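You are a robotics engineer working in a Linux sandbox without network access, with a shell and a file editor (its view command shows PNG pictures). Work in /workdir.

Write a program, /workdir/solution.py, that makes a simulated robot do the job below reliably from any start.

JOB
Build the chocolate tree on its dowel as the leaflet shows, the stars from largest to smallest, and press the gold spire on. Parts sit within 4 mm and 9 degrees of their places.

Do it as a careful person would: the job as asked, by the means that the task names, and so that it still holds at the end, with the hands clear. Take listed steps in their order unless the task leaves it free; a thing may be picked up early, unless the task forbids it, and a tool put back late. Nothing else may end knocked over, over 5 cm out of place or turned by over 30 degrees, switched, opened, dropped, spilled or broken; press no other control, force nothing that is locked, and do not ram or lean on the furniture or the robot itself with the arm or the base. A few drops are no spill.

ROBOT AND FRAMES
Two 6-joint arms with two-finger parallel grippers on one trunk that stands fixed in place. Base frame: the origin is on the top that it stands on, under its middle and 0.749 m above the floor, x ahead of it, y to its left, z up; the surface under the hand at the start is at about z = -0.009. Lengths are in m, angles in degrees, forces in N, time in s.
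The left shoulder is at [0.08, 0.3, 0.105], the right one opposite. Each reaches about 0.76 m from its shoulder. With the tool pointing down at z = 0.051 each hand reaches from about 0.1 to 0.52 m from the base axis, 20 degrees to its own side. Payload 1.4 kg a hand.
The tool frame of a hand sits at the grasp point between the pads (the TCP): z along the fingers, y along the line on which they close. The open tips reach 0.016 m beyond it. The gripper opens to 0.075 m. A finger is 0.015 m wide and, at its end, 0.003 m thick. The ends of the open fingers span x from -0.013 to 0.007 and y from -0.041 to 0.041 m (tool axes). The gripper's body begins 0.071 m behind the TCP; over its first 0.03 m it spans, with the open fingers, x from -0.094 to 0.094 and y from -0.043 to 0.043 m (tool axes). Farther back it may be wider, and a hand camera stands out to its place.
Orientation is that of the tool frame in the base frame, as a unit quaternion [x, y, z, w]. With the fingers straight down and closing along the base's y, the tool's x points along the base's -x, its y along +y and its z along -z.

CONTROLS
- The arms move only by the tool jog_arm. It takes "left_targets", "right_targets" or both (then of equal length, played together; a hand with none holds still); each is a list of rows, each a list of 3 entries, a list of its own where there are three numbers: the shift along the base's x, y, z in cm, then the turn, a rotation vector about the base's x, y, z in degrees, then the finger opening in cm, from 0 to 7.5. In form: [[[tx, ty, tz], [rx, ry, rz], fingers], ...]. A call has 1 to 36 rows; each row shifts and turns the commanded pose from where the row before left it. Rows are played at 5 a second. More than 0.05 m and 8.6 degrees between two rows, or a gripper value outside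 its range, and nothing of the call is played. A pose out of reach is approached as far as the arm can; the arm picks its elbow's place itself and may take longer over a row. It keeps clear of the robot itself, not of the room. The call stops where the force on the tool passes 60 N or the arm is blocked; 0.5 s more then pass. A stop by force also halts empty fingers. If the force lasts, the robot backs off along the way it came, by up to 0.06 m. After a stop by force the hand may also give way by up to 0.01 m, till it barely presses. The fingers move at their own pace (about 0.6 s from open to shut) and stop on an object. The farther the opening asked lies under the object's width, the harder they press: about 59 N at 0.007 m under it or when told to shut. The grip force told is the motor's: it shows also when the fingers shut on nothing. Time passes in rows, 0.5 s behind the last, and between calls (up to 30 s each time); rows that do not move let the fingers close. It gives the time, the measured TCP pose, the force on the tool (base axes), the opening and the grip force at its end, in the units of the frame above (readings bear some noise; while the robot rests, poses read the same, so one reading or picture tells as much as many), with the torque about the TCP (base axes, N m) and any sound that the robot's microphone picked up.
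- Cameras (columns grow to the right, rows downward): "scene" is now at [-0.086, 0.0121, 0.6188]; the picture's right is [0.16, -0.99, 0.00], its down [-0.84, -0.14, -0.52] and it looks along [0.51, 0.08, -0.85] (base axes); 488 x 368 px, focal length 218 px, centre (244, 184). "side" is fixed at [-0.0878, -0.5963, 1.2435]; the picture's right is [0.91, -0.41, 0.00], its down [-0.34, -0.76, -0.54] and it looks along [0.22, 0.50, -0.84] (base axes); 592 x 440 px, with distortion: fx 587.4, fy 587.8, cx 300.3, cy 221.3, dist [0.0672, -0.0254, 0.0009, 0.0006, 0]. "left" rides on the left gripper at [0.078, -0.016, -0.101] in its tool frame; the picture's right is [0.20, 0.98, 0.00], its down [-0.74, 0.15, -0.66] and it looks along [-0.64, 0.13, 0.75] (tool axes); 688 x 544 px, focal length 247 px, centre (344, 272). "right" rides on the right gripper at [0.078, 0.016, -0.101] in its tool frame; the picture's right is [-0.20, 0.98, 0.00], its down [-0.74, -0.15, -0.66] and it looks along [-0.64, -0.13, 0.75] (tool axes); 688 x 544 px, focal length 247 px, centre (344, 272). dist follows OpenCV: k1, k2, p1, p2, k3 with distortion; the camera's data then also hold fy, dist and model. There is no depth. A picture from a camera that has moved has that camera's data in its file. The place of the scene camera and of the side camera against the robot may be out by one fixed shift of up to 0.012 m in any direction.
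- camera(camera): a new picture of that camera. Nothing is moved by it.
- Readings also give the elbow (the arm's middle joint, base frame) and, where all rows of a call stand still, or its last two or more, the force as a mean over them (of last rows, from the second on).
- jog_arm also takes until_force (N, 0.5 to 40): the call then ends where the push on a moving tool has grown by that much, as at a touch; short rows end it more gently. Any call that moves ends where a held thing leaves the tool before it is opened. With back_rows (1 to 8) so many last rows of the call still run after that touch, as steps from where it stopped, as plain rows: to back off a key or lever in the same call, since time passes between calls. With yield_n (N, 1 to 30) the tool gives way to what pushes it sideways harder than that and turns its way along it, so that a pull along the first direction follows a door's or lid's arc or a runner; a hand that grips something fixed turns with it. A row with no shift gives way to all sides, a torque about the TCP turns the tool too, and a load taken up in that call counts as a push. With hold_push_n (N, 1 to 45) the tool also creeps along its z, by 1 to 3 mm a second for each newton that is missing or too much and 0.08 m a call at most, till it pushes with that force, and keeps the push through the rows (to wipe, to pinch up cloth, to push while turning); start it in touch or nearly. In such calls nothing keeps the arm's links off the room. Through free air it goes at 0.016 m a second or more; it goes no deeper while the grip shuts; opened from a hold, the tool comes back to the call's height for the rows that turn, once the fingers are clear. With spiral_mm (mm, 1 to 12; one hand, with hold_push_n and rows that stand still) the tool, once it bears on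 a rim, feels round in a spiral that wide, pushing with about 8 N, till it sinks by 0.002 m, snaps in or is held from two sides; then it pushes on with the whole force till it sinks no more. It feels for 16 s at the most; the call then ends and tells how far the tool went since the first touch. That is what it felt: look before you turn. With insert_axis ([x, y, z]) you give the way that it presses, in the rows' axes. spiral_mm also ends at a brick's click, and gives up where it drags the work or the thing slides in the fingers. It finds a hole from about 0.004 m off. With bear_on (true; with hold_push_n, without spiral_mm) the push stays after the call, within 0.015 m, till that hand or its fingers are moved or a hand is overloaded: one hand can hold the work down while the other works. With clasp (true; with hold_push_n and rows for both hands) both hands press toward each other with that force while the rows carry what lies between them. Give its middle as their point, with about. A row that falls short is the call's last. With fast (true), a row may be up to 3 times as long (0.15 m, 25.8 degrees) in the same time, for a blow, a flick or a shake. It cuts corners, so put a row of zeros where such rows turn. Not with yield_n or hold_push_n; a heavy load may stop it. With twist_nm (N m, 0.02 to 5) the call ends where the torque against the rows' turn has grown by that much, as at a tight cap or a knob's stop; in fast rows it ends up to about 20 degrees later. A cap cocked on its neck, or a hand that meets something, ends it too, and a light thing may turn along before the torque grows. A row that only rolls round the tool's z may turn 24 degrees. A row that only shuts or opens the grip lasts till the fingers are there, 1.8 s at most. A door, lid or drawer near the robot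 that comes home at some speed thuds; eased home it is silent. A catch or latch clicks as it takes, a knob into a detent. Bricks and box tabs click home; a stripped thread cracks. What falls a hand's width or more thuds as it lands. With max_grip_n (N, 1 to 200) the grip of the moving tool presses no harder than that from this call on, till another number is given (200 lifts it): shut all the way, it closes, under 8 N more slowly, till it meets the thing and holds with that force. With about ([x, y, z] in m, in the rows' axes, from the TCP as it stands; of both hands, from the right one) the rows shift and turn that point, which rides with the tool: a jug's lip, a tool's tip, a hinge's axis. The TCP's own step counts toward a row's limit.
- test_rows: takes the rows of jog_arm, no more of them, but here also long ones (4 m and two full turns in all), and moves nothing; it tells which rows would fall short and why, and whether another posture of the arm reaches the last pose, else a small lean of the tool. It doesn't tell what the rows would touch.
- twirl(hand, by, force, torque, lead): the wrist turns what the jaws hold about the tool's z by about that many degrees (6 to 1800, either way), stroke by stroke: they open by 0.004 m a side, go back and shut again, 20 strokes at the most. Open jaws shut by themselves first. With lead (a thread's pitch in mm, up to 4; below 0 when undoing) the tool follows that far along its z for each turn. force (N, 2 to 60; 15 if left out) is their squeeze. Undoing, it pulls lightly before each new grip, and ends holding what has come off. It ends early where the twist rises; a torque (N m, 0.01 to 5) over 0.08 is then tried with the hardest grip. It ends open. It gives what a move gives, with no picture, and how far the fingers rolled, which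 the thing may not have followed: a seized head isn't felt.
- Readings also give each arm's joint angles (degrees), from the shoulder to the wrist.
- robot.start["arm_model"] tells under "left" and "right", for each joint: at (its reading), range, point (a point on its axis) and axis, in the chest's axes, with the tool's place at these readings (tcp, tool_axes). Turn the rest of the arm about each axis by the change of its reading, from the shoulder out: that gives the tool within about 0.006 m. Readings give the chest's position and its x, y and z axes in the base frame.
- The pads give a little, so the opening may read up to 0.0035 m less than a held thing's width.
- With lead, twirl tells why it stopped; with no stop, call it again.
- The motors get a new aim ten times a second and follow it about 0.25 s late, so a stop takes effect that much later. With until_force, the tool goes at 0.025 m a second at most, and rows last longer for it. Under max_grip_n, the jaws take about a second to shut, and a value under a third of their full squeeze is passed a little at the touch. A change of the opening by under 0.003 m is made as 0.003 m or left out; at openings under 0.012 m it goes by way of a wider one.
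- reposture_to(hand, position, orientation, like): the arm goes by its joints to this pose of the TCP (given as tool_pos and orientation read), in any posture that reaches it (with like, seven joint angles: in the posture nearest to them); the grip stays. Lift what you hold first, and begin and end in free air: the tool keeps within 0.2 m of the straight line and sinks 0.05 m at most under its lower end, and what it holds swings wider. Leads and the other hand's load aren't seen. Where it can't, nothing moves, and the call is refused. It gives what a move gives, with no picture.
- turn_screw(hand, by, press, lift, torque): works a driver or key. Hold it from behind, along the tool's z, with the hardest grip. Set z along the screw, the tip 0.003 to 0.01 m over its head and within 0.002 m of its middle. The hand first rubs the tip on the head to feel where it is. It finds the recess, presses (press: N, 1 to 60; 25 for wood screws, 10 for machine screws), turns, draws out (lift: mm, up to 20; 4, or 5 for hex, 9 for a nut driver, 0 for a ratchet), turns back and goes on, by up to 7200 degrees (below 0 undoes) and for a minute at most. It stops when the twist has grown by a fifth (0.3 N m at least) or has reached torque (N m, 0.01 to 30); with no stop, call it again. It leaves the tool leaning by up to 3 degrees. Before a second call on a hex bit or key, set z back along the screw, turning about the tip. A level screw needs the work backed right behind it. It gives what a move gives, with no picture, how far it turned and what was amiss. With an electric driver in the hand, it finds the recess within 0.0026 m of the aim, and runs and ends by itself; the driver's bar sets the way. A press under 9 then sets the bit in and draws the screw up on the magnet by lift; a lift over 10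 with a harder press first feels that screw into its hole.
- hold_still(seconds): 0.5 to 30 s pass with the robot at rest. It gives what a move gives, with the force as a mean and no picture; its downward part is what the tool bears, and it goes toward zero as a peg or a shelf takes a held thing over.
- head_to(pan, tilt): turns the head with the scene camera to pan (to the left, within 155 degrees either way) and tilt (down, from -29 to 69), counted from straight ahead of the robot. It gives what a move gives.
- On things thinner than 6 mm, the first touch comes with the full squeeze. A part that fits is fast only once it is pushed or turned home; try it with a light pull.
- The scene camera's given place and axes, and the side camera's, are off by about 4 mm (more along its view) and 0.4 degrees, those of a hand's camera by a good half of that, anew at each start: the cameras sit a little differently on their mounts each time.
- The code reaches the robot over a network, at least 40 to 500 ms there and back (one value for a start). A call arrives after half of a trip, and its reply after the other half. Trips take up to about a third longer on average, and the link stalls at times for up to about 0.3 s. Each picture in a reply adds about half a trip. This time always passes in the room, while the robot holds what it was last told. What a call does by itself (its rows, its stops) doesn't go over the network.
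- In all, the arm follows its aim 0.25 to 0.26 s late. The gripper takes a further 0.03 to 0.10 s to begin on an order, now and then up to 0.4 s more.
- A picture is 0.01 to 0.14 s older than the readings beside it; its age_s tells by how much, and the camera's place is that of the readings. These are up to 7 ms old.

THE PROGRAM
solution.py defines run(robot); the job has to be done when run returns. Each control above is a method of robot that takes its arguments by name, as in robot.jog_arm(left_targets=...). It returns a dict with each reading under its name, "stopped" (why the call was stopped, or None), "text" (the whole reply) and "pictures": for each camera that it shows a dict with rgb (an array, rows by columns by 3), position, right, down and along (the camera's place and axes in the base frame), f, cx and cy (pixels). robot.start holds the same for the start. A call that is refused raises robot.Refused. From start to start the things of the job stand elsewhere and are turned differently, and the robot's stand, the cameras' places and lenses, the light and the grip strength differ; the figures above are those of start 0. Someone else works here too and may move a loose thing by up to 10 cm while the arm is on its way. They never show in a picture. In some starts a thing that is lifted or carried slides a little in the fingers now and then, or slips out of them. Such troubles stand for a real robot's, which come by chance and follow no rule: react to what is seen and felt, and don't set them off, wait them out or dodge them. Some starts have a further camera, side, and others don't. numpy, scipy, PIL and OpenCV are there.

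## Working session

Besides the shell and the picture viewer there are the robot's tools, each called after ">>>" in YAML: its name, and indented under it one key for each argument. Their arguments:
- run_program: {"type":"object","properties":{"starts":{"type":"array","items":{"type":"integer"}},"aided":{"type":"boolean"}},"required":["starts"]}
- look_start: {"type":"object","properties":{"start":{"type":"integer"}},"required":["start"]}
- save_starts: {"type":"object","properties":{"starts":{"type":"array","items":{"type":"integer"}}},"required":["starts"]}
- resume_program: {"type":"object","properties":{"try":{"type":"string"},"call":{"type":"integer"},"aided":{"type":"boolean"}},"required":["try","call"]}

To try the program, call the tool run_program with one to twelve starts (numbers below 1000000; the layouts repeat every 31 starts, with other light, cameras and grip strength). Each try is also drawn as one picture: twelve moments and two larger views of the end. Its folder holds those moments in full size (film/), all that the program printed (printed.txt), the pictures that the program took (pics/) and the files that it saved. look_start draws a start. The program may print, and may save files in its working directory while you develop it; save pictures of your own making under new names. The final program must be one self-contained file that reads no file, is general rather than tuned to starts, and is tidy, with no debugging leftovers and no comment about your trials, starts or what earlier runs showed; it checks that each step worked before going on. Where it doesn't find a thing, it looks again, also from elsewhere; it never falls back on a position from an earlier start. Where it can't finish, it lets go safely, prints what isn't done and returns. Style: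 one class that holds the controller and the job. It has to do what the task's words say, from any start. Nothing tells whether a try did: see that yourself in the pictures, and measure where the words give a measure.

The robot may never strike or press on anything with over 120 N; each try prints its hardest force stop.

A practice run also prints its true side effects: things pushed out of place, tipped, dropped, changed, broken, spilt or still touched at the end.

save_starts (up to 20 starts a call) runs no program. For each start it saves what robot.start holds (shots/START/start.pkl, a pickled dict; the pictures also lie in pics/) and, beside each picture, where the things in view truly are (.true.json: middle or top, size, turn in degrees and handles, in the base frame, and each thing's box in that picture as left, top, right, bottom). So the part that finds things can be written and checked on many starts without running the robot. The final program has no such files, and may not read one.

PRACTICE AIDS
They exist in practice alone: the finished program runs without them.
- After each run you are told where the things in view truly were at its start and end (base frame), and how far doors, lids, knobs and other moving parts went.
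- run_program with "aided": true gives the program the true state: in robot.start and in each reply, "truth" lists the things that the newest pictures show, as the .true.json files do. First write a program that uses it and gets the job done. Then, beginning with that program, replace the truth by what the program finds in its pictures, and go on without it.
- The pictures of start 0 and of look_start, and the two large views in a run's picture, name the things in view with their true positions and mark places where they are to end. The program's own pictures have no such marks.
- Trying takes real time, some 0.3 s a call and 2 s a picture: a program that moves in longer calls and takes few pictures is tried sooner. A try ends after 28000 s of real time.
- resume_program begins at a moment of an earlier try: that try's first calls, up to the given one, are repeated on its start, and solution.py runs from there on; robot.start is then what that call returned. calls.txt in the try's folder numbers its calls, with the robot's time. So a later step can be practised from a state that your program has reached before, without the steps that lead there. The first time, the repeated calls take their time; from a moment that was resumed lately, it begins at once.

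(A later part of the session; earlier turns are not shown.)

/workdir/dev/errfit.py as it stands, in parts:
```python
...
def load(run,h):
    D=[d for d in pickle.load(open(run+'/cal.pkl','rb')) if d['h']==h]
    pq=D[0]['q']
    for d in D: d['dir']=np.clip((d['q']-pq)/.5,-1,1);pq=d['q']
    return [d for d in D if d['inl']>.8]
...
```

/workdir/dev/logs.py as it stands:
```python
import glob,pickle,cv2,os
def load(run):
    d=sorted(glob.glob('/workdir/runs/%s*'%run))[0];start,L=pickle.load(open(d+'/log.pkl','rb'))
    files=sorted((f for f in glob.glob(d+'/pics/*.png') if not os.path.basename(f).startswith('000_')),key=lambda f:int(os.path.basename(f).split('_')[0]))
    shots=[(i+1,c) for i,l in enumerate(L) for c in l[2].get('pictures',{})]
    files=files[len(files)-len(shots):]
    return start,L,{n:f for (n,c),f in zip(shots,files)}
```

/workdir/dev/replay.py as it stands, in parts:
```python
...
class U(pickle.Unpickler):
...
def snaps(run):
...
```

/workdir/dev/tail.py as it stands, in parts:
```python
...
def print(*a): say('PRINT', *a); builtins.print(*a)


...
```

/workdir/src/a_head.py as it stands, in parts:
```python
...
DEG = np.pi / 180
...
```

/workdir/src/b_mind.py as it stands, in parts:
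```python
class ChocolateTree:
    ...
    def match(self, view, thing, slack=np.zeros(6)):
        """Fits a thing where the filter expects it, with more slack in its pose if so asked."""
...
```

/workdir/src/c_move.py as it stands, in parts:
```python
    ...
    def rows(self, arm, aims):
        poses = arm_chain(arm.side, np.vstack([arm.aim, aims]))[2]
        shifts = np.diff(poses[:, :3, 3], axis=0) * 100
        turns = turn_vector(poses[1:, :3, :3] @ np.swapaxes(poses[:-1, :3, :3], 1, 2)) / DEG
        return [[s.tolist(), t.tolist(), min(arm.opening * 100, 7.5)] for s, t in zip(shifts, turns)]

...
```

>>> run_program:
  starts: [0,13,7,16,9,10,12,14,15,17]
  aided: true

```text
start 0: the program ran to its end; ended at 1014 s after 819 calls; force stops 0; side effects: none; picture: runs/020_start0/film.png
truly, at the start (base frame, m): marble tree foot middle [0.32, 0.118, 0.094], turned -64.0 degrees; chocolate trunk middle [0.288, -0.029, 0.004], turned -113.0 degrees; chocolate star middle [0.533, -0.142, -0.003], turned -158.0 degrees; white chocolate ring middle [0.215, -0.08, -0.002], turned 97.0 degrees; chocolate star middle [0.374, 0.404, -0.003], turned -86.0 degrees; white chocolate ring middle [0.453, 0.098, -0.002], turned 10.0 degrees; chocolate star middle [0.21, 0.465, -0.003], turned 109.0 degrees; white chocolate ring middle [0.416, -0.136, -0.002], turned 171.0 degrees; chocolate star middle [0.222, -0.166, -0.003], turned 36.0 degrees; white chocolate ring middle [0.372, -0.263, -0.002], turned 44.0 degrees; chocolate star middle [0.087, 0.161, -0.003], turned -155.0 degrees; white chocolate ring middle [0.39, 0.555, -0.002], turned -32.0 degrees; chocolate star middle [0.389, -0.344, -0.003], turned -57.0 degrees; gold spire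 middle [0.478, 0.166, 0.005], turned -25.0 degrees; chocolate tree leaflet middle [0.619, 0.388, 0.124], turned -86.0 degrees
truly, at the end (base frame, m): marble tree foot middle [0.322, 0.119, 0.094], turned -63.0 degrees; chocolate trunk middle [0.322, 0.119, 0.028], turned -96.0 degrees; chocolate star middle [0.321, 0.118, 0.047], turned -89.0 degrees; white chocolate ring middle [0.321, 0.118, 0.086], turned 139.0 degrees; chocolate star middle [0.322, 0.118, 0.073], turned -120.0 degrees; white chocolate ring middle [0.322, 0.119, 0.06], turned -3.0 degrees; chocolate star middle [0.321, 0.118, 0.099], turned -29.0 degrees; chocolate star middle [0.321, 0.118, 0.125], turned 61.0 degrees; white chocolate ring middle [0.322, 0.119, 0.138], turned 105.0 degrees; chocolate star middle [0.321, 0.119, 0.151], turned 151.0 degrees; white chocolate ring middle [0.321, 0.119, 0.164], turned -107.0 degrees; chocolate star middle [0.322, 0.119, 0.177], turned -2.0 degrees; gold spire middle [0.322, 0.119, 0.218], turned -108.0 degrees; chocolate tree leaflet middle [0.619, 0.388, 0.124], turned -86.0 degrees
stack 13 snapped True calls 819 pics 167 clock 1014.1 cpu 48

start 13: the program ran to its end; ended at 942 s after 770 calls; force stops 0; side effects: none; picture: runs/020_start13/film.png
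truly, at the start (base frame, m): marble tree foot middle [0.241, -0.069, 0.097], turned 78.0 degrees; chocolate trunk middle [0.497, 0.083, 0.007], turned -71.0 degrees; chocolate star middle [0.472, -0.451, 0.0], turned 24.0 degrees; white chocolate ring middle [0.279, 0.063, 0.001], turned -168.0 degrees; chocolate star middle [0.403, 0.223, 0.0], turned 171.0 degrees; white chocolate ring middle [0.247, -0.351, 0.001], turned -2.0 degrees; chocolate star middle [0.184, 0.22, 0.0], turned 97.0 degrees; white chocolate ring middle [0.332, -0.225, 0.001], turned -7.0 degrees; chocolate star middle [0.478, -0.058, 0.0], turned -11.0 degrees; white chocolate ring middle [0.424, -0.31, 0.001], turned 7.0 degrees; chocolate star middle [0.404, 0.351, 0.0], turned -21.0 degrees; white chocolate ring middle [0.41, 0.034, 0.001], turned 51.0 degrees; chocolate star middle [0.477, -0.154, 0.0], turned 73.0 degrees; gold spire middle [0.361, 0.113, 0.007], turned -143.0 degrees; chocolate tree leaflet middle [0.657, 0.238, 0.126], turned -92.0 degrees
truly, at the end (base frame, m): marble tree foot middle [0.241, -0.068, 0.097], turned 78.0 degrees; chocolate star middle [0.24, -0.068, 0.05], turned 62.0 degrees; white chocolate ring middle [0.241, -0.068, 0.063], turned 132.0 degrees; chocolate star middle [0.241, -0.067, 0.076], turned 153.0 degrees; white chocolate ring middle [0.241, -0.068, 0.14], turned 124.0 degrees; chocolate star middle [0.24, -0.068, 0.101], turned 2.0 degrees; white chocolate ring middle [0.241, -0.068, 0.114], turned 43.0 degrees; chocolate star middle [0.241, -0.068, 0.127], turned -28.0 degrees; white chocolate ring middle [0.241, -0.069, 0.166], turned 57.0 degrees; chocolate star middle [0.241, -0.068, 0.153], turned -118.0 degrees; white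 chocolate ring middle [0.241, -0.068, 0.088], turned 19.0 degrees; chocolate star middle [0.241, -0.068, 0.179], turned 93.0 degrees; gold spire middle [0.241, -0.068, 0.22], turned 111.0 degrees
Trouble: the ring isn't where it was.
stack 13 snapped True calls 770 pics 171 clock 942.2 cpu 49

start 7: the program ran to its end; ended at 1342 s after 902 calls; force stops 0; side effects: none; picture: runs/020_start7/film.png
truly, at the start (base frame, m): marble tree foot middle [0.41, 0.102, 0.097], turned -166.0 degrees; chocolate trunk middle [0.272, 0.278, 0.007], turned 114.0 degrees; chocolate star middle [0.241, -0.266, 0.0], turned -13.0 degrees; white chocolate ring middle [0.426, 0.369, 0.001], turned 114.0 degrees; chocolate star middle [0.555, 0.243, 0.0], turned -149.0 degrees; white chocolate ring middle [0.184, 0.155, 0.001], turned 78.0 degrees; chocolate star middle [0.396, 0.478, 0.0], turned -50.0 degrees; white chocolate ring middle [0.473, -0.132, 0.001], turned -122.0 degrees; chocolate star middle [0.267, -0.02, 0.0], turned -168.0 degrees; white chocolate ring middle [0.438, -0.081, 0.001], turned 25.0 degrees; chocolate star middle [0.628, 0.383, 0.0], turned 140.0 degrees; white chocolate ring middle [0.607, 0.112, 0.001], turned 63.0 degrees; chocolate star middle [0.12, -0.145, 0.0], turned 58.0 degrees; gold spire middle [0.508, -0.039, 0.008], turned 69.0 degrees; chocolate tree leaflet middle [0.789, 0.092, 0.127], turned -136.0 degrees
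truly, at the end (base frame, m): marble tree foot middle [0.414, 0.1, 0.097], turned -165.0 degrees; chocolate trunk middle [0.415, 0.1, 0.031], turned 74.0 degrees; chocolate star middle [0.415, 0.099, 0.05], turned 60.0 degrees; white chocolate ring middle [0.415, 0.099, 0.167], turned 69.0 degrees; chocolate star middle [0.414, 0.099, 0.076], turned -151.0 degrees; white chocolate ring middle [0.414, 0.1, 0.115], turned 159.0 degrees; chocolate star middle [0.415, 0.1, 0.102], turned -121.0 degrees; white chocolate ring middle [0.414, 0.1, 0.141], turned -106.0 degrees; chocolate star middle [0.414, 0.1, 0.128], turned -91.0 degrees; white chocolate ring middle [0.414, 0.1, 0.063], turned 45.0 degrees; chocolate star middle [0.415, 0.099, 0.154], turned 119.0 degrees; white chocolate ring middle [0.414, 0.099, 0.089], turned 77.0 degrees; chocolate star middle [0.414, 0.099, 0.18], turned 149.0 degrees; gold spire middle [0.414, 0.1, 0.221], turned 141.0 degrees
Trouble: the star 3 isn't where it was.
Trouble: the star 3 slipped out of the fingers.
Trouble: the star 3 can't be found.
stack 13 snapped True calls 902 pics 190 clock 1342.0 cpu 60

start 16: the program ran to its end; ended at 1179 s after 706 calls; force stops 0; side effects: none; picture: runs/020_start16/film.png
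truly, at the start (base frame, m): marble tree foot middle [0.346, 0.091, 0.1], turned -81.0 degrees; chocolate trunk middle [0.224, 0.153, 0.01], turned 87.0 degrees; chocolate star middle [0.621, -0.132, 0.003], turned -111.0 degrees; white chocolate ring middle [0.265, 0.224, 0.004], turned 87.0 degrees; chocolate star middle [0.296, 0.379, 0.003], turned 35.0 degrees; white chocolate ring middle [0.448, -0.082, 0.004], turned 107.0 degrees; chocolate star middle [0.445, 0.291, 0.003], turned 94.0 degrees; white chocolate ring middle [0.296, -0.194, 0.004], turned 142.0 degrees; chocolate star middle [0.559, 0.034, 0.003], turned -51.0 degrees; white chocolate ring middle [0.365, -0.243, 0.004], turned 132.0 degrees; chocolate star middle [0.495, 0.422, 0.003], turned 114.0 degrees; white chocolate ring middle [0.373, -0.058, 0.004], turned -124.0 degrees; chocolate star middle [0.197, 0.057, 0.003], turned -111.0 degrees; gold spire middle [0.409, -0.148, 0.01], turned 120.0 degrees; chocolate tree leaflet middle [0.653, 0.313, 0.129], turned -93.0 degrees
truly, at the end (base frame, m): marble tree foot middle [0.346, 0.091, 0.1], turned -81.0 degrees; chocolate trunk middle [0.346, 0.091, 0.034], turned 88.0 degrees; chocolate star middle [0.221, 0.044, 0.014], turned -70.0 degrees; white chocolate ring middle [0.265, 0.224, 0.004], turned 87.0 degrees; chocolate star middle [0.296, 0.379, 0.003], turned 35.0 degrees; white chocolate ring middle [0.397, -0.095, 0.004], turned 148.0 degrees; chocolate star middle [0.445, 0.291, 0.003], turned 94.0 degrees; white chocolate ring middle [0.296, -0.194, 0.004], turned 142.0 degrees; chocolate star middle [0.559, 0.034, 0.003], turned -51.0 degrees; white chocolate ring middle [0.365, -0.243, 0.004], turned 132.0 degrees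; chocolate star middle [0.495, 0.422, 0.003], turned 114.0 degrees; white chocolate ring middle [0.194, -0.052, 0.004], turned -53.0 degrees; chocolate star middle [0.194, 0.063, 0.003], turned -110.0 degrees; gold spire middle [0.409, -0.148, 0.01], turned 120.0 degrees; chocolate tree leaflet middle [0.653, 0.313, 0.129], turned -93.0 degrees
Trouble: the star 1 slipped out of the fingers.
Trouble: the star 1 can't be found.
Trouble: the star 1 can't be found.
Trouble: the star 1 can't be found.
Trouble: the star 1 can't be found.
Trouble: the star 1 can't be found.
Trouble: the star 1 can't be found.
Trouble: the star 1 can't be found.
Trouble: the star 1 can't be found.
Trouble: the star 1 can't be found.
Trouble: the star 1 can't be found.
Not done: these parts aren't on the tree: star 1, ring, star 2, ring, star 3, ring, star 4, ring, star 5, ring, star 6, spire
stack 1 snapped False calls 706 pics 176 clock 1179.4 cpu 139

start 9: the program ran to its end; ended at 1252 s after 756 calls; force stops 0; side effects: tr star0 broken; picture: runs/020_start9/film.png
truly, at the start (base frame, m): marble tree foot middle [0.299, 0.092, 0.098], turned -179.0 degrees; chocolate trunk middle [0.359, 0.489, 0.007], turned 98.0 degrees; chocolate star middle [0.535, -0.162, 0.0], turned 145.0 degrees; white chocolate ring middle [0.495, 0.126, 0.001], turned 122.0 degrees; chocolate star middle [0.25, 0.284, 0.0], turned -5.0 degrees; white chocolate ring middle [0.276, -0.178, 0.001], turned -75.0 degrees; chocolate star middle [0.44, 0.292, 0.0], turned 172.0 degrees; white chocolate ring middle [0.331, -0.184, 0.001], turned 131.0 degrees; chocolate star middle [0.416, -0.327, 0.0], turned 173.0 degrees; white chocolate ring middle [0.271, -0.053, 0.001],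 turned 141.0 degrees; chocolate star middle [0.514, 0.431, 0.0], turned 113.0 degrees; white chocolate ring middle [0.482, 0.054, 0.001], turned 73.0 degrees; chocolate star middle [0.144, -0.171, 0.0], turned -145.0 degrees; gold spire middle [0.548, -0.022, 0.008], turned -180.0 degrees; chocolate tree leaflet middle [0.676, 0.233, 0.127], turned -93.0 degrees
truly, at the end (base frame, m): marble tree foot middle [0.299, 0.091, 0.098], turned -179.0 degrees; chocolate trunk middle [0.299, 0.091, 0.031], turned 29.0 degrees; chocolate star middle [0.473, -0.167, 0.0], turned 169.0 degrees; white chocolate ring middle [0.495, 0.126, 0.001], turned 122.0 degrees; chocolate star middle [0.25, 0.284, 0.0], turned -5.0 degrees; white chocolate ring middle [0.276, -0.178, 0.001], turned -75.0 degrees; chocolate star middle [0.44, 0.292, 0.0], turned 172.0 degrees; white chocolate ring middle [0.331, -0.184, 0.001], turned 131.0 degrees; chocolate star middle [0.416, -0.327, 0.0], turned 173.0 degrees; white chocolate ring middle [0.271, -0.053, 0.001], turned 141.0 degrees; chocolate star middle [0.514, 0.431, 0.0], turned 113.0 degrees; white chocolate ring middle [0.482, 0.054, 0.001], turned 73.0 degrees; chocolate star middle [0.144, -0.171, 0.0], turned -145.0 degrees; gold spire middle [0.548, -0.022, 0.008], turned -180.0 degrees
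Trouble: the star 1 didn't go onto the dowel.
Trouble: the star 1 didn't go onto the dowel.
Trouble: the star 1 isn't where it was.
Trouble: the star 1 can't be found.
Trouble: the star 1 can't be found.
Trouble: the star 1 can't be found.
Trouble: the star 1 isn't where it was.
Trouble: the star 1 can't be found.
Trouble: the star 1 can't be found.
Trouble: the star 1 can't be found.
Trouble: the star 1 can't be found.
Not done: these parts aren't on the tree: star 1, ring, star 2, ring, star 3, ring, star 4, ring, star 5, ring, star 6, spire
stack 1 snapped False calls 756 pics 198 clock 1252.3 cpu 111

start 10: the program ran to its end; ended at 1036 s after 737 calls; force stops 0; side effects: none; picture: runs/020_start10/film.png
truly, at the start (base frame, m): marble tree foot middle [0.331, -0.218, 0.094], turned -97.0 degrees; chocolate trunk middle [0.42, 0.149, 0.004], turned -50.0 degrees; chocolate star middle [0.229, -0.629, -0.003], turned 15.0 degrees; white chocolate ring middle [0.144, -0.009, -0.002], turned 158.0 degrees; chocolate star middle [0.136, -0.125, -0.003], turned 146.0 degrees; white chocolate ring middle [0.35, -0.348, -0.002], turned 3.0 degrees; chocolate star middle [0.279, 0.145, -0.003], turned -87.0 degrees; white chocolate ring middle [0.274, -0.442, -0.002], turned -172.0 degrees; chocolate star middle [0.366, -0.431, -0.003], turned -18.0 degrees; white chocolate ring middle [0.484, -0.263, -0.002], turned -126.0 degrees; chocolate star middle [0.378, -0.061, -0.003], turned -152.0 degrees; white chocolate ring middle [0.531, 0.077, -0.002], turned 1.0 degrees; chocolate star middle [0.116, -0.436, -0.003], turned -90.0 degrees; gold spire middle [0.564, -0.343, 0.005], turned 105.0 degrees; chocolate tree leaflet middle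 [0.678, 0.019, 0.124], turned -96.0 degrees
truly, at the end (base frame, m): marble tree foot middle [0.332, -0.217, 0.094], turned -97.0 degrees; chocolate trunk middle [0.331, -0.218, 0.028], turned -75.0 degrees; chocolate star middle [0.332, -0.217, 0.047], turned 130.0 degrees; white chocolate ring middle [0.332, -0.217, 0.138], turned 102.0 degrees; chocolate star middle [0.331, -0.218, 0.073], turned -140.0 degrees; white chocolate ring middle [0.332, -0.218, 0.06], turned 21.0 degrees; chocolate star middle [0.332, -0.217, 0.099], turned -110.0 degrees; white chocolate ring middle [0.331, -0.218, 0.112], turned -121.0 degrees; chocolate star middle [0.331, -0.218, 0.125], turned 39.0 degrees; white chocolate ring middle [0.331, -0.217, 0.086], turned -135.0 degrees; chocolate star middle [0.332, -0.217, 0.151], turned -111.0 degrees; white chocolate ring middle [0.331, -0.218, 0.164], turned -9.0 degrees; chocolate star middle [0.116, -0.436, -0.003], turned -90.0 degrees; gold spire middle [0.564, -0.343, 0.005], turned 105.0 degrees
Trouble: the right arm was stopped: a pose was out of reach.
Trouble: the right arm was stopped: a pose was out of reach.
Trouble: the right arm was stopped: a pose was out of reach.
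Trouble: the right arm was stopped: a pose was out of reach.
Trouble: the right arm was stopped: a pose was out of reach.
Trouble: the right arm was stopped: a pose was out of reach.
Trouble: the right arm was stopped: a pose was out of reach.
Trouble: the right arm was stopped: a pose was out of reach.
Trouble: the right arm was stopped: a pose was out of reach.
Trouble: the right arm was stopped: a pose was out of reach.
Trouble: the right arm was stopped: a pose was out of reach.
Trouble: the right arm was stopped: a pose was out of reach.
Not done: these parts aren't on the tree: star 6, spire
stack 11 snapped False calls 737 pics 148 clock 1035.5 cpu 41

start 12: the program ran to its end; ended at 983 s after 753 calls; force stops 0; side effects: none; picture: runs/020_start12/film.png
truly, at the start (base frame, m): marble tree foot middle [0.179, 0.026, 0.094], turned -60.0 degrees; chocolate trunk middle [0.474, 0.228, 0.003], turned -118.0 degrees; chocolate star middle [0.654, -0.097, -0.004], turned 71.0 degrees; white chocolate ring middle [0.284, 0.34, -0.003], turned -93.0 degrees; chocolate star middle [0.354, 0.171, -0.004], turned -139.0 degrees; white chocolate ring middle [0.311, -0.279, -0.003], turned 124.0 degrees; chocolate star middle [0.252, 0.423, -0.004], turned 18.0 degrees; white chocolate ring middle [0.203, -0.117, -0.003], turned -177.0 degrees; chocolate star middle [0.378, -0.181, -0.004], turned -161.0 degrees; white chocolate ring middle [0.397, 0.024, -0.003], turned -169.0 degrees; chocolate star middle [0.395, 0.351, -0.004], turned 86.0 degrees; white chocolate ring middle [0.477, 0.299, -0.003], turned -71.0 degrees; chocolate star middle [0.385, -0.045, -0.004], turned 98.0 degrees; gold spire middle [0.515, 0.034, 0.004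], turned 118.0 degrees; chocolate tree leaflet middle [0.617, 0.365, 0.123], turned -85.0 degrees
truly, at the end (base frame, m): marble tree foot middle [0.18, 0.024, 0.094], turned -60.0 degrees; chocolate trunk middle [0.181, 0.024, 0.027], turned -172.0 degrees; chocolate star middle [0.18, 0.023, 0.046], turned 101.0 degrees; white chocolate ring middle [0.18, 0.024, 0.137], turned 153.0 degrees; chocolate star middle [0.18, 0.024, 0.072], turned -170.0 degrees; white chocolate ring middle [0.181, 0.023, 0.111], turned -166.0 degrees; chocolate star middle [0.181, 0.024, 0.098], turned -20.0 degrees; white chocolate ring middle [0.181, 0.024, 0.059], turned 162.0 degrees; chocolate star middle [0.18, 0.024, 0.124], turned -169.0 degrees; white chocolate ring middle [0.181, 0.024, 0.085], turned 166.0 degrees; chocolate star middle [0.18, 0.024, 0.15], turned 40.0 degrees; white chocolate ring middle [0.18, 0.023, 0.163], turned -156.0 degrees; chocolate star middle [0.18, 0.024, 0.176], turned 70.0 degrees; gold spire middle [0.18, 0.024, 0.217], turned 132.0 degrees; chocolate tree leaflet middle [0.617, 0.365, 0.123], turned -85.0 degrees
Trouble: the spire isn't where it was.
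stack 13 snapped True calls 753 pics 153 clock 982.8 cpu 40

start 14: the program ran to its end; ended at 1267 s after 899 calls; force stops 0; side effects: none; picture: runs/020_start14/film.png
truly, at the start (base frame, m): marble tree foot middle [0.351, 0.029, 0.098], turned -93.0 degrees; chocolate trunk middle [0.216, -0.013, 0.008], turned -41.0 degrees; chocolate star middle [0.39, -0.208, 0.001], turned -76.0 degrees; white chocolate ring middle [0.096, 0.089, 0.002], turned 121.0 degrees; chocolate star middle [0.284, 0.233, 0.001], turned 107.0 degrees; white chocolate ring middle [0.212, 0.067, 0.002], turned -11.0 degrees; chocolate star middle [0.265, 0.431, 0.001], turned 73.0 degrees; white chocolate ring middle [0.472, -0.32, 0.002], turned -124.0 degrees; chocolate star middle [0.546, -0.094, 0.001], turned 162.0 degrees; white chocolate ring middle [0.386, -0.318, 0.002], turned 1.0 degrees; chocolate star middle [0.408, 0.298, 0.001], turned 127.0 degrees; white chocolate ring middle [0.604, 0.052, 0.002], turned 152.0 degrees; chocolate star middle [0.365, -0.428, 0.001], turned -21.0 degrees; gold spire middle [0.194, -0.165, 0.009], turned 4.0 degrees; chocolate tree leaflet middle [0.611, 0.328, 0.128], turned -87.0 degrees
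truly, at the end (base frame, m): marble tree foot middle [0.352, 0.029, 0.098], turned -93.0 degrees; chocolate trunk middle [0.351, 0.029, 0.032], turned -5.0 degrees; chocolate star middle [0.351, 0.03, 0.051], turned -40.0 degrees; white chocolate ring middle [0.351, 0.029, 0.116], turned 126.0 degrees; chocolate star middle [0.352, 0.029, 0.077], turned 51.0 degrees; white chocolate ring middle [0.351, 0.029, 0.064], turned -25.0 degrees; chocolate star middle [0.351, 0.029, 0.103], turned 21.0 degrees; white chocolate ring middle [0.352, 0.03, 0.168], turned -56.0 degrees; chocolate star middle [0.352, 0.029, 0.129], turned 171.0 degrees; white chocolate ring middle [0.351, 0.029, 0.142], turned 66.0 degrees; chocolate star middle [0.351, 0.029, 0.155], turned 81.0 degrees; chocolate star middle [0.351, 0.029, 0.181], turned 51.0 degrees; gold spire middle [0.352, 0.029, 0.222], turned 148.0 degrees; chocolate tree leaflet middle [0.611, 0.328, 0.128], turned -87.0 degrees
Trouble: the star 4 slipped out of the fingers.
stack 13 snapped True calls 899 pics 177 clock 1267.0 cpu 47

start 15: the program ran to its end; ended at 1349 s after 784 calls; force stops 0; side effects: none; picture: runs/020_start15/film.png
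truly, at the start (base frame, m): marble tree foot middle [0.15, 0.038, 0.1], turned 77.0 degrees; chocolate trunk middle [0.446, 0.308, 0.01], turned 98.0 degrees; chocolate star middle [0.52, -0.363, 0.003], turned -75.0 degrees; white chocolate ring middle [0.385, 0.145, 0.004], turned 114.0 degrees; chocolate star middle [0.518, -0.122, 0.003], turned -48.0 degrees; white chocolate ring middle [0.259, -0.264, 0.004], turned 51.0 degrees; chocolate star middle [0.342, 0.39, 0.003], turned 128.0 degrees; white chocolate ring middle [0.33, 0.016, 0.004], turned 11.0 degrees; chocolate star middle [0.342, -0.08, 0.003], turned 140.0 degrees; white chocolate ring middle [0.199, -0.177, 0.004], turned 158.0 degrees; chocolate star middle [0.502, 0.421, 0.003], turned 123.0 degrees; white chocolate ring middle [0.119, 0.167, 0.004], turned -18.0 degrees; chocolate star middle [0.139, -0.41, 0.003], turned 91.0 degrees; gold spire middle [0.216, -0.347, 0.011], turned -176.0 degrees; chocolate tree leaflet middle [0.657, 0.232, 0.13], turned -97.0 degrees
truly, at the end (base frame, m): marble tree foot middle [0.148, 0.038, 0.1], turned 75.0 degrees; chocolate trunk middle [0.147, 0.039, 0.034], turned 8.0 degrees; chocolate star middle [0.147, 0.039, 0.053], turned -12.0 degrees; white chocolate ring middle [0.147, 0.038, 0.144], turned 151.0 degrees; chocolate star middle [0.148, 0.038, 0.079], turned -40.0 degrees; white chocolate ring middle [0.147, 0.038, 0.17], turned 57.0 degrees; chocolate star middle [0.147, 0.038, 0.105], turned 49.0 degrees; white chocolate ring middle [0.147, 0.038, 0.092], turned 47.0 degrees; chocolate star middle [0.148, 0.039, 0.131], turned 139.0 degrees; white chocolate ring middle [0.148, 0.039, 0.118], turned 132.0 degrees; chocolate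 star middle [0.147, 0.038, 0.157], turned -11.0 degrees; white chocolate ring middle [0.148, 0.038, 0.066], turned -87.0 degrees; chocolate star middle [0.147, 0.038, 0.183], turned -101.0 degrees; gold spire middle [0.148, 0.038, 0.224], turned -99.0 degrees
stack 13 snapped True calls 784 pics 158 clock 1349.2 cpu 44

start 17: the program ran to its end; ended at 989 s after 871 calls; force stops 0; side effects: none; picture: runs/020_start17/film.png
truly, at the start (base frame, m): marble tree foot middle [0.371, -0.056, 0.095], turned 14.0 degrees; chocolate trunk middle [0.204, -0.024, 0.005], turned -147.0 degrees; chocolate star middle [0.555, -0.185, -0.002], turned 103.0 degrees; white chocolate ring middle [0.503, 0.221, -0.001], turned -175.0 degrees; chocolate star middle [0.314, 0.129, -0.002], turned -72.0 degrees; white chocolate ring middle [0.447, -0.28, -0.001], turned 166.0 degrees; chocolate star middle [0.252, 0.278, -0.002], turned 158.0 degrees; white chocolate ring middle [0.238, -0.283, -0.001], turned 100.0 degrees; chocolate star middle [0.575, -0.378, -0.002], turned -92.0 degrees; white chocolate ring middle [0.453, -0.218, -0.001], turned -166.0 degrees; chocolate star middle [0.428, 0.329, -0.002], turned -1.0 degrees; white chocolate ring middle [0.435, 0.115, -0.001], turned -122.0 degrees; chocolate star middle [0.183, -0.419, -0.002], turned -28.0 degrees; gold spire middle [0.517, -0.484, 0.005], turned -150.0 degrees; chocolate tree leaflet middle [0.64, 0.242, 0.124], turned -88.0 degrees
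truly, at the end (base frame, m): marble tree foot middle [0.373, -0.057, 0.095], turned 14.0 degrees; chocolate trunk middle [0.372, -0.057, 0.029], turned -142.0 degrees; chocolate star middle [0.372, -0.057, 0.048], turned 129.0 degrees; white chocolate ring middle [0.373, -0.057, 0.164], turned 136.0 degrees; chocolate star middle [0.372, -0.057, 0.074], turned -81.0 degrees; white chocolate ring middle [0.373, -0.057, 0.113], turned -154.0 degrees; chocolate star middle [0.372, -0.057, 0.1], turned 127.0 degrees; white chocolate ring middle [0.373, -0.057, 0.138], turned 124.0 degrees; chocolate star middle [0.372, -0.057, 0.126], turned -83.0 degrees; white chocolate ring middle [0.373, -0.057, 0.061], turned -143.0 degrees; chocolate star middle [0.373, -0.057, 0.151], turned -55.0 degrees; white chocolate ring middle [0.373, -0.057, 0.087], turned -161.0 degrees; chocolate star middle [0.373, -0.057, 0.177], turned 39.0 degrees; gold spire middle [0.373, -0.057, 0.218], turned -141.0 degrees; chocolate tree leaflet middle [0.64, 0.242, 0.124], turned -88.0 degrees
stack 13 snapped True calls 871 pics 173 clock 988.5 cpu 46
```

```bash
cd /workdir; cat > dev/gaps.py <<'E'
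import pickle,glob,sys
for d in sorted(sum([glob.glob('/workdir/runs/%s'%a) for a in sys.argv[1:]],[])):
    s,L=pickle.load(open(d+'/log.pkl','rb'));print(d[14:]);o=[]
    for i,(n,k,r) in enumerate(L):
        if n!='jog_arm' or 'refused' in r: continue
        a='left' if 'left_targets' in k else 'right';rows=k[a+'_targets']
        if len(rows)==2 and rows[0][2]==0 and not any(abs(x)>1e-9 for x in rows[0][0]):
            o.append((i+1,k.get('max_grip_n'),'%.1f/%.0f'%(r[a+'_finger_gap']*1e3,r[a+'_gripper_force'])))
        elif o:
            if any(x[1]==17 for x in o): print('  ',o[0][0],' '.join((f'[{m}]' if m else '')+g for _,m,g in o),'-> %.1f/%.0f'%(r[a+'_finger_gap']*1e3,r[a+'_gripper_force']))
            o=[]
E
python dev/gaps.py 020_start9 020_start16 020_start7 020_start14; grep -A200 "PLAN.*star 1" runs/020_start9/dev.txt | head -42 | cut -c1-190
```

```text
020_start14
   131 [8]68.6/11 68.6/11 [17]68.6/15 [27]68.3/25 [40]67.8/41 -> 67.8/41
   259 [8]61.0/10 61.0/11 [17]60.5/14 [27]60.2/25 [40]59.9/41 -> 59.9/40
   381 [8]52.9/11 52.9/11 [17]52.7/14 [27]52.4/25 [40]52.1/41 -> 52.1/41
   497 [8]45.6/12 45.6/11 [17]45.6/16 [27]45.6/25 [40]45.4/42 -> 0.0/17
   526 [8]45.9/10 45.9/11 [17]45.6/16 [27]45.6/26 [40]45.4/42 -> 45.4/42
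   643 [8]38.9/11 38.9/10 [17]38.6/16 [27]38.6/25 [40]38.3/41 -> 38.3/42
   757 [8]32.1/12 32.1/12 [17]31.9/15 [27]31.6/26 [40]31.6/42 -> 31.6/42
020_start16
   121 [8]68.8/12 68.8/12 [17]68.8/12 [27]67.9/26 [40]66.2/30 [25.0]66.1/23 -> 66.1/23
   155 [8]67.3/6 67.3/6 [17]66.6/13 [27]66.0/26 [40]64.6/31 [25.0]64.7/24 -> 64.7/25
020_start7
   122 [8]69.7/7 69.7/7 [17]69.4/15 [27]69.0/25 [40]68.7/32 -> 68.7/32
   230 [8]61.5/8 61.5/9 [17]61.2/15 [27]60.9/25 [40]60.9/32 -> 60.9/32
   360 [8]53.7/7 53.7/7 [17]53.0/14 [27]52.7/25 [40]52.7/33 -> 20.1/0
   468 [8]53.7/7 53.7/8 [17]53.0/14 [27]52.7/26 [40]52.7/32 -> 52.7/33
   566 [8]46.2/11 46.2/11 [17]45.9/16 [27]45.9/27 [40]45.6/32 -> 45.6/33
   672 [8]39.1/11 39.1/11 [17]38.8/16 [27]38.8/27 [40]38.8/33 -> 38.8/33
   770 [8]32.3/7 32.3/7 [17]32.0/15 [27]32.0/26 [40]32.0/32 -> 32.0/33
020_start9
   111 [8]68.5/8 68.5/8 [17]65.7/10 [10.625]64.0/10 -> 64.0/10
   229 [8]64.3/8 64.3/7 [17]63.1/11 [10.625]63.1/11 -> 63.1/11
PLAN 104 t162 star 1 right h356 a35 cost 0.1  [ 54.2 -14.9]
  look 107 r confirm fits 3 known 15 | star 1 q0.90 n355 [ 7.1 12.8  0.7] tilt0 yaw1
  look 109 r confirm fits 3 known 15 | star 1 q0.89 n294 [ 7.2 12.8  0.5] tilt0 yaw1
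  grasp 114 True 64.0 10.4
  look 116 r pick fits 3 known 15 | star 1 q0.71 n227 [12.1 12.4 -1.2] tilt1 yaw2 | foot MISS [ 3.4  9.1 -0.4] tilt0
  look 119 r thread fits 8 known 15 | star 1 q0.75 n225 [ 8.9 18.1 -2.9] tilt2 yaw2 | foot q0.92 n246 [ 3.3  9.4 -0.3] tilt0 | off [ 0.6 -1.4 23.4] true [ -5. -10.  26.]
  look 128 l thread fits 8 known 15 | star 1 q0.76 n226 [ 7.  16.9  0.4] tilt2 yaw1 | foot q0.94 n136 [ 3.3  9.4 -0.3] tilt0 | off [-1.4 -1.6  6.7] true [-5. -9.  6.]
  look 129 r thread fits 9 known 15 | star 1 q0.75 n225 [ 8.4 18.3 -2.3] tilt2 yaw1 | foot q0.90 n251 [ 3.3  9.4 -0.3] tilt0 | off [ 0.1 -0.2  4. ] true [-5. -9.  6.]
  look 136 r entered fits 9 known 15 | star 1 q0.71 n223 [ 9.8 19.  -3.3] tilt1 yaw0 | foot q0.92 n250 [ 3.3  9.6 -0.3] tilt0 | off [ 3.6  5.5 -3. ] true [-3. -4. -0.]
  look 137 l entered fits 8 known 15 | star 1 q0.77 n222 [ 8.6 17.6 -0.1] tilt1 yaw4 | foot q0.96 n128 [ 3.2  9.6 -0.3] tilt0 | off [2.4 4.  0.2] true [-3. -4. -0.]
  look 142 l thread fits 8 known 15 | star 1 q0.71 n236 [10.  20.6  0.3] tilt0 yaw8 | foot q0.95 n135 [ 3.2  9.6 -0.3] tilt0 | off [1.7 2.9 3.5] true [-5. -8.  3.]
  look 143 r thread fits 9 known 15 | star 1 q0.76 n221 [10.5 20.6 -3.4] tilt0 yaw1 | foot q0.90 n252 [ 3.2  9.6 -0.3] tilt0 | off [ 2.4  3.1 -0.1] true [-5. -8.  3.]
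  look 150 l thread fits 8 known 15 | star 1 q0.72 n227 [ 8.4 16.6 -0.1] tilt2 yaw1 | foot q0.95 n135 [ 3.2  9.6 -0.2] tilt0 | off [-2.9 -5.2  5.1] true [ -8. -12.   5.]
  look 151 r thread fits 9 known 15 | star 1 q0.73 n221 [ 8.4 16.2 -1.5] tilt2 yaw0 | foot q0.90 n246 [ 3.2  9.6 -0.3] tilt0 | off [-2.9 -5.5  3.7] true [ -8. -12.   5.]
  look 158 l thread fits 8 known 15 | star 1 q0.82 n226 [ 5.4 10.9  0.6] tilt1 yaw2 | foot q0.95 n135 [ 3.2  9.7 -0.3] tilt0 | off [-3.8 -3.9  4.9] true [-6. -5.  4.]
  look 159 r thread fits 9 known 15 | star 1 q0.76 n222 [ 7.5 14.3 -1.1] tilt1 yaw0 | foot q0.92 n247 [ 3.2  9.6 -0.3] tilt0 | off [-1.8 -0.4  3.2] true [-6. -5.  4.]
  look 164 r entered fits 9 known 15 | star 1 q0.79 n224 [ 8.2 16.  -2.1] tilt1 yaw-0 | foot q0.93 n250 [ 3.1  9.7 -0.3] tilt0 | off [ 4.2  5.5 -3.8] true [-1. -1. -2.]
  look 165 l entered fits 8 known 15 | star 1 q0.79 n220 [ 6.6 14.1  0. ] tilt1 yaw-0 | foot q0.96 n128 [ 3.1  9.7 -0.3] tilt0 | off [ 2.5  3.4 -1.7] true [-1. -1. -2.]
  look 169 l thread fits 8 known 15 | star 1 q0.70 n226 [ 5.7 13.  -0. ] tilt0 yaw-0 | foot q0.95 n135 [ 3.2  9.8 -0.3] tilt0 | off [-0.5 -0.9  4.2] true [-3. -4.  4.]
  look 170 r thread fits 9 known 15 | star 1 q0.80 n221 [ 7.3 15.1 -2.2] tilt0 yaw0 | foot q0.92 n251 [ 3.2  9.7 -0.3] tilt0 | off [1.2 1.5 2.1] true [-3. -4.  4.]
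  look 174 l thread fits 8 known 15 | star 1 q0.76 n228 [ 6.1 14.2  0.1] tilt1 yaw-0 | foot q0.95 n135 [ 3.2  9.7 -0.3] tilt0 | off [-1.1 -1.6  4.3] true [-4. -6.  4.]
  look 175 r thread fits 9 known 15 | star 1 q0.77 n223 [ 8.4 17.9 -2.3] tilt1 yaw2 | foot q0.92 n250 [ 3.2  9.7 -0.3] tilt0 | off [1.1 2.2 2. ] true [-4. -6.  4.]
  look 181 l thread fits 8 known 15 | star 1 q0.72 n223 [ 6.3 13.2 -0.3] tilt1 yaw1 | foot q0.95 n135 [ 3.2  9.7 -0.3] tilt0 | off [-2.9 -4.6  6. ] true [-6. -8.  6.]
  look 182 r thread fits 9 known 15 | star 1 q0.77 n222 [ 8.3 17.1 -2.5] tilt1 yaw2 | foot q0.91 n248 [ 3.2  9.7 -0.3] tilt0 | off [-0.9 -0.5  3.8] true [-6. -8.  6.]
  look 189 r entered fits 9 known 15 | star 1 q0.79 n225 [ 8.9 18.5 -2.9] tilt1 yaw2 | foot q0.92 n250 [ 3.3  9.6 -0.3] tilt0 | off [ 2.7  5.1 -2.6] true [-3. -4. -0.]
  look 190 l entered fits 8 known 15 | star 1 q0.69 n224 [ 8.2 17.5 -1.4] tilt1 yaw1 | foot q0.95 n129 [ 3.2  9.6 -0.3] tilt0 | off [ 2.1  4.  -1.1] true [-3. -4. -0.]
  look 193 l thread fits 8 known 15 | star 1 q0.69 n149 [ 7.2 16.5 -0.7] tilt1 yaw2 | foot q0.95 n135 [ 3.3  9.6 -0.3] tilt0 | off [-1.1 -1.2  4.6] true [-5. -8.  5.]
  look 194 r thread fits 9 known 15 | star 1 q0.74 n222 [ 9.1 18.  -3.2] tilt1 yaw0 | foot q0.93 n249 [ 3.3  9.6 -0.3] tilt0 | off [0.8 0.3 2.1] true [-5. -8.  5.]
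  look 201 r entered fits 9 known 15 | star 1 q0.76 n219 [10.2 19.4 -3.4] tilt1 yaw0 | foot q0.92 n247 [ 3.1  9.7 -0.3] tilt0 | off [ 3.1  4.8 -3.1] true [-4. -5. -0.]
  look 202 l entered fits 8 known 15 | star 1 q0.70 n225 [ 9.5 18.5 -0.3] tilt1 yaw3 | foot q0.95 n129 [ 3.2  9.7 -0.3] tilt0 | off [2.4 3.8 0. ] true [-4. -5. -0.]
PRINT Trouble: the star 1 didn't go onto the dowel.
  look 207 r put_down fits 7 known 15 | star 1 q0.74 n223 [16.6 14.6 -3.4] tilt2 yaw1 | foot MISS [ 3.2  9.7 -0.4] tilt0
  look 213 r confirm fits 5 known 15 | star 1 q0.61 n359 [13.3 13.5  0.4] tilt0 yaw1
PLAN 217 t294 star 1 right h380 a35 cost 0.0  [ 47.6 -15.2]
  look 220 r confirm fits 6 known 15 | star 1 q0.60 n357 [12.7 13.2 -0. ] tilt0 yaw2
  look 222 r confirm fits 6 known 15 | star 1 q0.65 n297 [12.9 13.4 -0.1] tilt0 yaw2
  grasp 232 True 63.1 11.1
  look 234 r pick fits 6 known 15 | star 1 q0.59 n230 [12.3 14.7 -0.2] tilt2 yaw3 | foot MISS [ 5.3 10.2 -0.5] tilt0
  look 237 r thread fits 9 known 15 | star 1 q0.62 n230 [ 7.1 14.9 -1.5] tilt2 yaw3 | foot q0.93 n251 [ 5.3 10.2 -0.5] tilt0 | off [-0.2 -3.4 21. ] true [-2. -8. 22.]
  look 244 l thread fits 8 known 15 | star 1 q0.58 n250 [ 6.9 12.7  0.3] tilt1 yaw2 | foot q0.98 n116 [ 5.2 10.2 -0.5] tilt0 | off [-0.3 -1.6  4.8] true [-2. -4.  4.]
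  look 245 r thread fits 9 known 15 | star 1 q0.68 n226 [ 9.3 16.2 -1.9] tilt1 yaw3 | foot q0.93 n249 [ 5.2 10.1 -0.5] tilt0 | off [2.  2.  2.6] true [-2. -4.  4.]
  look 252 l thread fits 8 known 15 | star 1 q0.56 n251 [ 7.1 12.6  0.2] tilt2 yaw3 | foot q0.98 n115 [ 5.2 10.1 -0.5] tilt0 | off [-2.1 -3.6  6.7] true [-4. -6.  6.]
```

```bash
cd /workdir; ls runs/019_start5; for r in 5 7 16; do echo $r; grep EXP runs/019_start$r/dev.txt; done; grep -rs "side effects" runs/01[5-9]*/*.txt | head; cat > dev/gaps2.py <<'E'
import glob,sys,re
for d in sorted(sum([glob.glob('/workdir/runs/%s'%a) for a in sys.argv[1:]],[])):
    o=[]
    try: L=open(d+'/dev.txt').readlines()
    except: continue
    n='?'
    for l in L:
        m=re.match(r'PLAN \d+ t\d+ (star \d|\w+)',l)
        if m: n=m[1].replace('star ','s').replace('ring','r').replace('trunk','T').replace('spire','SP')
        m=re.match(r'  grasp \d+ (\w+) (\S+) (\S+)',l)
        if m: o.append('%s %s/%.0f'%(n,m[2],float(m[3])))
    print(d[14:],' '.join(o))
E
python dev/gaps2.py '01[5-8]_*' '020_*'
```

```text
calls.txt
dev.txt
film
film.png
log.pkl
pics
printed.txt
snap.pkl
solution.py
5
EXP trunk r rel69 7/37.4 15/37.1 23/36.7 34/36.4 34/36.4
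EXP star 1 r rel-29 12/68.8 d-0.1 d0.1 d0.7 12/68.8 21/68.4 33/68.0 33/68.0
EXP ring r rel-1 11/27.0 10/27.0 21/25.9 33/23.4 30/22.0
EXP ring r rel34 8/26.6 15/25.9 20/24.8 32/22.3 32/20.5
EXP ring r rel87 10/27.0 11/27.0 22/25.2 31/22.0 32/20.2
EXP star 4 l rel32 9/46.1 16/45.7 23/45.4 33/45.0 33/45.0
EXP star 5 l rel-30 10/38.9 10/38.9 21/38.5 34/38.2 34/38.2
EXP star 6 r rel-29 10/32.0 11/32.0 22/31.7 35/31.7 35/31.7
7
EXP trunk l rel-69 7/37.4 15/37.1 25/36.7 30/36.0 30/36.0
EXP star 1 l rel-90 14/69.4 d-0.2 d0.8 d1.7 13/69.4 26/69.0 33/68.7 32/68.7
EXP ring r rel5 10/26.9 10/26.9 26/26.5 33/26.5 32/26.5
EXP star 2 l rel-30 9/61.5 d-0.3 d0.2 d0.9 14/61.2 20/60.9 31/60.9 32/60.9
EXP ring r rel-43 11/26.5 11/26.5 26/25.8 32/25.8 32/25.8
EXP star 3 l rel90 13/53.4 d0.5 d5.0 d5.6 13/53.4 26/52.7 33/52.7 32/52.7
EXP ring r rel-4 7/27.2 14/26.9 26/26.5 32/26.5 33/26.5
EXP star 4 l rel-89 11/46.2 12/46.2 21/45.9 32/45.6 32/45.6
EXP star 6 l rel30 12/32.0 12/32.0 21/32.0 33/32.0 33/32.0
EXP spire r rel2 10/22.8 10/22.8 26/22.1 32/22.1 32/22.1
16
EXP trunk r rel-12 12/37.0 12/37.0 22/36.8 34/36.6 33/36.6
    s.pick(part, way); o = ['EXP', part.name, arm.name[0], 'rel%.0f' % wrap(way.heading / DEG - s.tr(part)['yaw'], 180)]
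015_start13 
015_start16 
015_start3 
015_start8 
016_start16 SP 22.4/6
016_start3 SP 23.4/7
016_start8 SP 23.2/7
017_start16 SP 23.3/8
017_start25 SP 24.0/6
017_start3 SP 22.8/6
018_start0 T 49.8/0
018_start1 T 36.7/24 s1 65.0/31 r 26.3/24 s2 58.8/35 r 26.3/23 s3 50.1/32 r 26.9/22 s4 44.5/39 r 26.3/23 s5 36.7/34 r 26.6/22 s6 31.1/37 SP 21.6/6 SP 21.8/7
018_start13 T 49.2/0
018_start2 T 36.8/24 s1 67.6/35 r 26.0/23 s2 59.6/36 r 26.4/23 s3 52.0/36 r 26.0/23 s4 44.4/33 r 26.0/24 s5 38.0/35 r 26.4/23 s6 31.2/35 SP 22.8/11 SP 22.8/8
018_start5 T 36.4/22 s1 67.7/34 r 25.2/21 s2 59.8/34 r 24.1/22 s3 51.8/34 r 25.9/21 s4 45.0/34 r 26.3/21 s5 38.2/35 r 24.1/20 s6 31.3/34 SP 23.0/7 SP 23.0/10
018_start6 T 36.4/21 s1 68.5/36 r 26.8/21 s2 60.4/36 r 26.6/27 s3 52.6/36 r 26.2/26 s4 45.7/32 r 26.8/27 s5 38.9/32 r 26.7/20 s6 31.8/33 SP 21.7/9 SP 23.4/8
020_start0 T 36.3/9 s1 68.3/34 r 27.3/8 s2 60.1/34 r 27.1/8 s3 52.3/35 r 27.3/6 s4 45.4/34 r 26.7/9 s5 38.2/35 r 26.7/8 s6 31.5/34 SP 23.1/7 SP 22.7/10
020_start10 T 37.2/11 s1 68.3/39 r 26.8/9 s2 60.2/39 r 26.4/10 s3 52.1/39 r 26.5/10 s4 45.2/40 r 26.6/7 s5 38.3/39 r 26.9/9
020_start12 T 37.1/7 s1 68.3/31 r 27.2/7 s2 60.2/32 r 26.9/11 s3 52.4/32 r 27.0/10 s4 45.5/32 r 26.6/7 s5 38.6/32 r 26.9/12 s6 31.7/32 SP 22.2/9
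020_start13 T 36.4/8 s1 66.8/26 r 26.8/10 s2 58.8/26 r 26.6/10 s3 51.2/35 r 26.8/9 s4 44.8/38 r 26.4/10 s5 37.2/26 r 26.8/9 s6 30.8/36 SP 23.6/7
020_start14 T 36.5/12 s1 67.8/41 r 26.7/9 s2 59.9/41 r 27.3/10 s3 52.1/41 r 26.5/11 s4 45.4/42 s4 45.4/42 r 26.7/8 s5 38.3/41 r 26.7/11 s6 31.6/42 SP 24.3/11
020_start15 T 37.0/11 s1 68.6/34 r 26.6/10 s2 60.5/35 r 27.4/8 s3 52.4/34 r 27.2/8 s4 45.4/34 r 26.9/10 s5 38.4/34 r 27.2/8 s6 31.6/35 s6 31.6/34 SP 24.9/8
020_start16 T 37.6/7 s1 66.1/23 s1 64.7/24
020_start17 T 37.2/11 s1 66.3/27 r 27.0/11 s2 58.8/27 r 26.5/10 s3 49.4/27 r 26.5/11 s4 44.2/36 r 27.0/9 s5 36.7/27 r 27.0/8 s6 30.7/38 SP 22.9/11
020_start7 T 37.4/6 s1 68.7/32 r 27.2/9 s2 60.9/32 r 26.9/8 s3 52.7/33 s3 52.7/32 r 26.9/11 s4 45.6/32 r 26.9/6 s5 38.8/33 r 26.9/7 s6 32.0/32 SP 22.8/7 SP 24.5/9
020_start9 T 37.2/8 s1 64.0/10 s1 63.1/11
```

```bash
cd /workdir; grep -h -B2 -A1 "   ! " runs/020_start{7,14,16}/dev.txt | grep -v press | cut -c1-170; cat > dev/slides.py <<'E'
from replay import *
import re
np.set_printoptions(precision=0)
for run in sys.argv[1:]:
    R,S=snaps(run);last=None;o=[]
    for n in sorted(S):
        d=U(io.BytesIO(S[n])).load();p=next((a.load for a in d['arms'].values() if a.load),None)
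        if p is not None:
            e=d['state'][p.error.at];Rm=p.rest[:3,:3];up=Rm[:,2];fw=np.cross([0,1,0],up)
            if last is None or last[0]<3: last=(1+(last[0] if last else 0),'%s(f%.0f u%.0f p%.0f)'%(p.name.replace('star ','s'),e[:3]@fw*1e3,e[:3]@up*1e3,e[4]/DEG))
        elif last: o.append(last[1]);last=None
    print(run,' '.join(o))
E
cd dev; python slides.py 020_start7 020_start14 020_start16 020_start0 020_start10 020_start12 020_start13 020_start15 020_start17
```

```text
  look 354 l confirm fits 2 known 15 | star 3 q0.88 n227 [-10.1  -1.2   2.7] tilt0 yaw0
  grasp 364 True 52.7 33.1
   ! 365 stopped in row 6 (left hand): the held thing left the tool; the commanded pose is now the measured one []
  FORGET 365 star 3
--
   ! 897 None ['heard: snap']
--
  look 489 r confirm fits 1 known 15 | star 4 q0.82 n210 [10.9 -1.7  0.9] tilt0 yaw-1
  grasp 501 True 45.4 41.5
   ! 502 stopped in row 7 (right hand): the held thing left the tool; the commanded pose is now the measured one []
  FORGET 502 star 4
--
   ! 894 None ['heard: snap']
--
  grasp 160 True 64.7 24.3
  look 162 l pick fits 4 known 14 | star 1 MISS [  1.9 -10.4  23.2] tilt23 yaw-1 | foot q0.81 n93 [ 0.1 -0.8  2.3] tilt0
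   ! 164 stopped in row 7 (left hand): the held thing left the tool; the commanded pose is now the measured one []
  FORGET 164 star 1
020_start7 trunk(f-1 u1 p0) s1(f1 u-0 p0) ring(f0 u-0 p4) s2(f0 u1 p-0) ring(f-0 u-1 p-0) s3(f1 u0 p-0) ring(f-1 u1 p0) s4(f2 u1 p0) ring(f-1 u-1 p-0) s5(f1 u-1 p0) ring(f-2 u2 p-0) s6(f1 u2 p-0) spire(f-1 u1 p-1) spire(f2 u2 p4)
020_start14 trunk(f2 u-4 p0) s1(f3 u-0 p-0) ring(f-0 u-0 p-0) s2(f1 u0 p0) ring(f-2 u3 p-2) s3(f3 u0 p-0) ring(f0 u-1 p5) s4(f2 u0 p-1) ring(f-2 u-0 p0) s5(f3 u0 p-1) ring(f-1 u0 p-0) s6(f2 u0 p-1) spire(f2 u1 p-0)
020_start16 trunk(f-0 u1 p0) s1(f-5 u0 p11) s1(f0 u0 p0)
020_start0 trunk(f2 u0 p-1) s1(f2 u2 p-0) ring(f-1 u-1 p4) s2(f1 u-0 p-0) ring(f1 u-3 p5) s3(f2 u0 p-0) ring(f1 u-3 p7) s4(f1 u-0 p-0) ring(f-1 u0 p-0) s5(f2 u1 p-0) ring(f0 u1 p-0) s6(f1 u-2 p8) spire(f-0 u1 p0) spire(f0 u2 p1)
020_start10 trunk(f-2 u-1 p1) s1(f2 u0 p-0) ring(f-1 u-1 p4) s2(f2 u-0 p-0) ring(f-0 u0 p-1) s3(f1 u-1 p0) ring(f0 u1 p-1) s4(f2 u0 p-0) ring(f0 u-1 p-1) s5(f2 u0 p0) ring(f-2 u1 p0)
020_start12 trunk(f1 u-2 p4) s1(f2 u0 p-0) ring(f-1 u1 p-0) s2(f2 u-0 p0) ring(f-0 u-2 p2) s3(f2 u-1 p-0) ring(f-1 u-0 p-0) s4(f2 u-1 p0) ring(f-0 u1 p-0) s5(f3 u-0 p0) ring(f-0 u-1 p1) s6(f3 u1 p-0) spire(f-1 u0 p-1)
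020_start13 trunk(f0 u-0 p0) s1(f4 u-0 p-1) ring(f3 u-0 p3) s2(f2 u0 p-0) ring(f-1 u0 p5) s3(f4 u1 p-0) ring(f-0 u0 p-0) s4(f3 u-0 p-0) ring(f-1 u1 p0) s5(f5 u-1 p-0) ring(f1 u1 p-0) s6(f5 u-1 p1) spire(f-1 u1 p1)
020_start15 trunk(f1 u0 p-2) s1(f2 u0 p0) ring(f-1 u2 p-0) s2(f0 u-0 p0) ring(f-1 u1 p0) s3(f2 u0 p-0) ring(f-0 u-2 p7) s4(f1 u-1 p0) ring(f-2 u0 p1) s5(f2 u-0 p1) ring(f0 u-3 p10) s6(f0 u-0 p3) s6(f1 u-1 p-0) spire(f2 u-0 p-3)
020_start17 trunk(f1 u-1 p-0) s1(f3 u-0 p-0) ring(f-1 u-0 p0) s2(f4 u2 p-1) ring(f-1 u-1 p5) s3(f7 u-2 p-1) ring(f-1 u1 p0) s4(f4 u-1 p-0) ring(f-1 u-4 p10) s5(f5 u-0 p-1) ring(f-1 u-1 p5) s6(f4 u-1 p-0) spire(f-2 u-0 p1)
```

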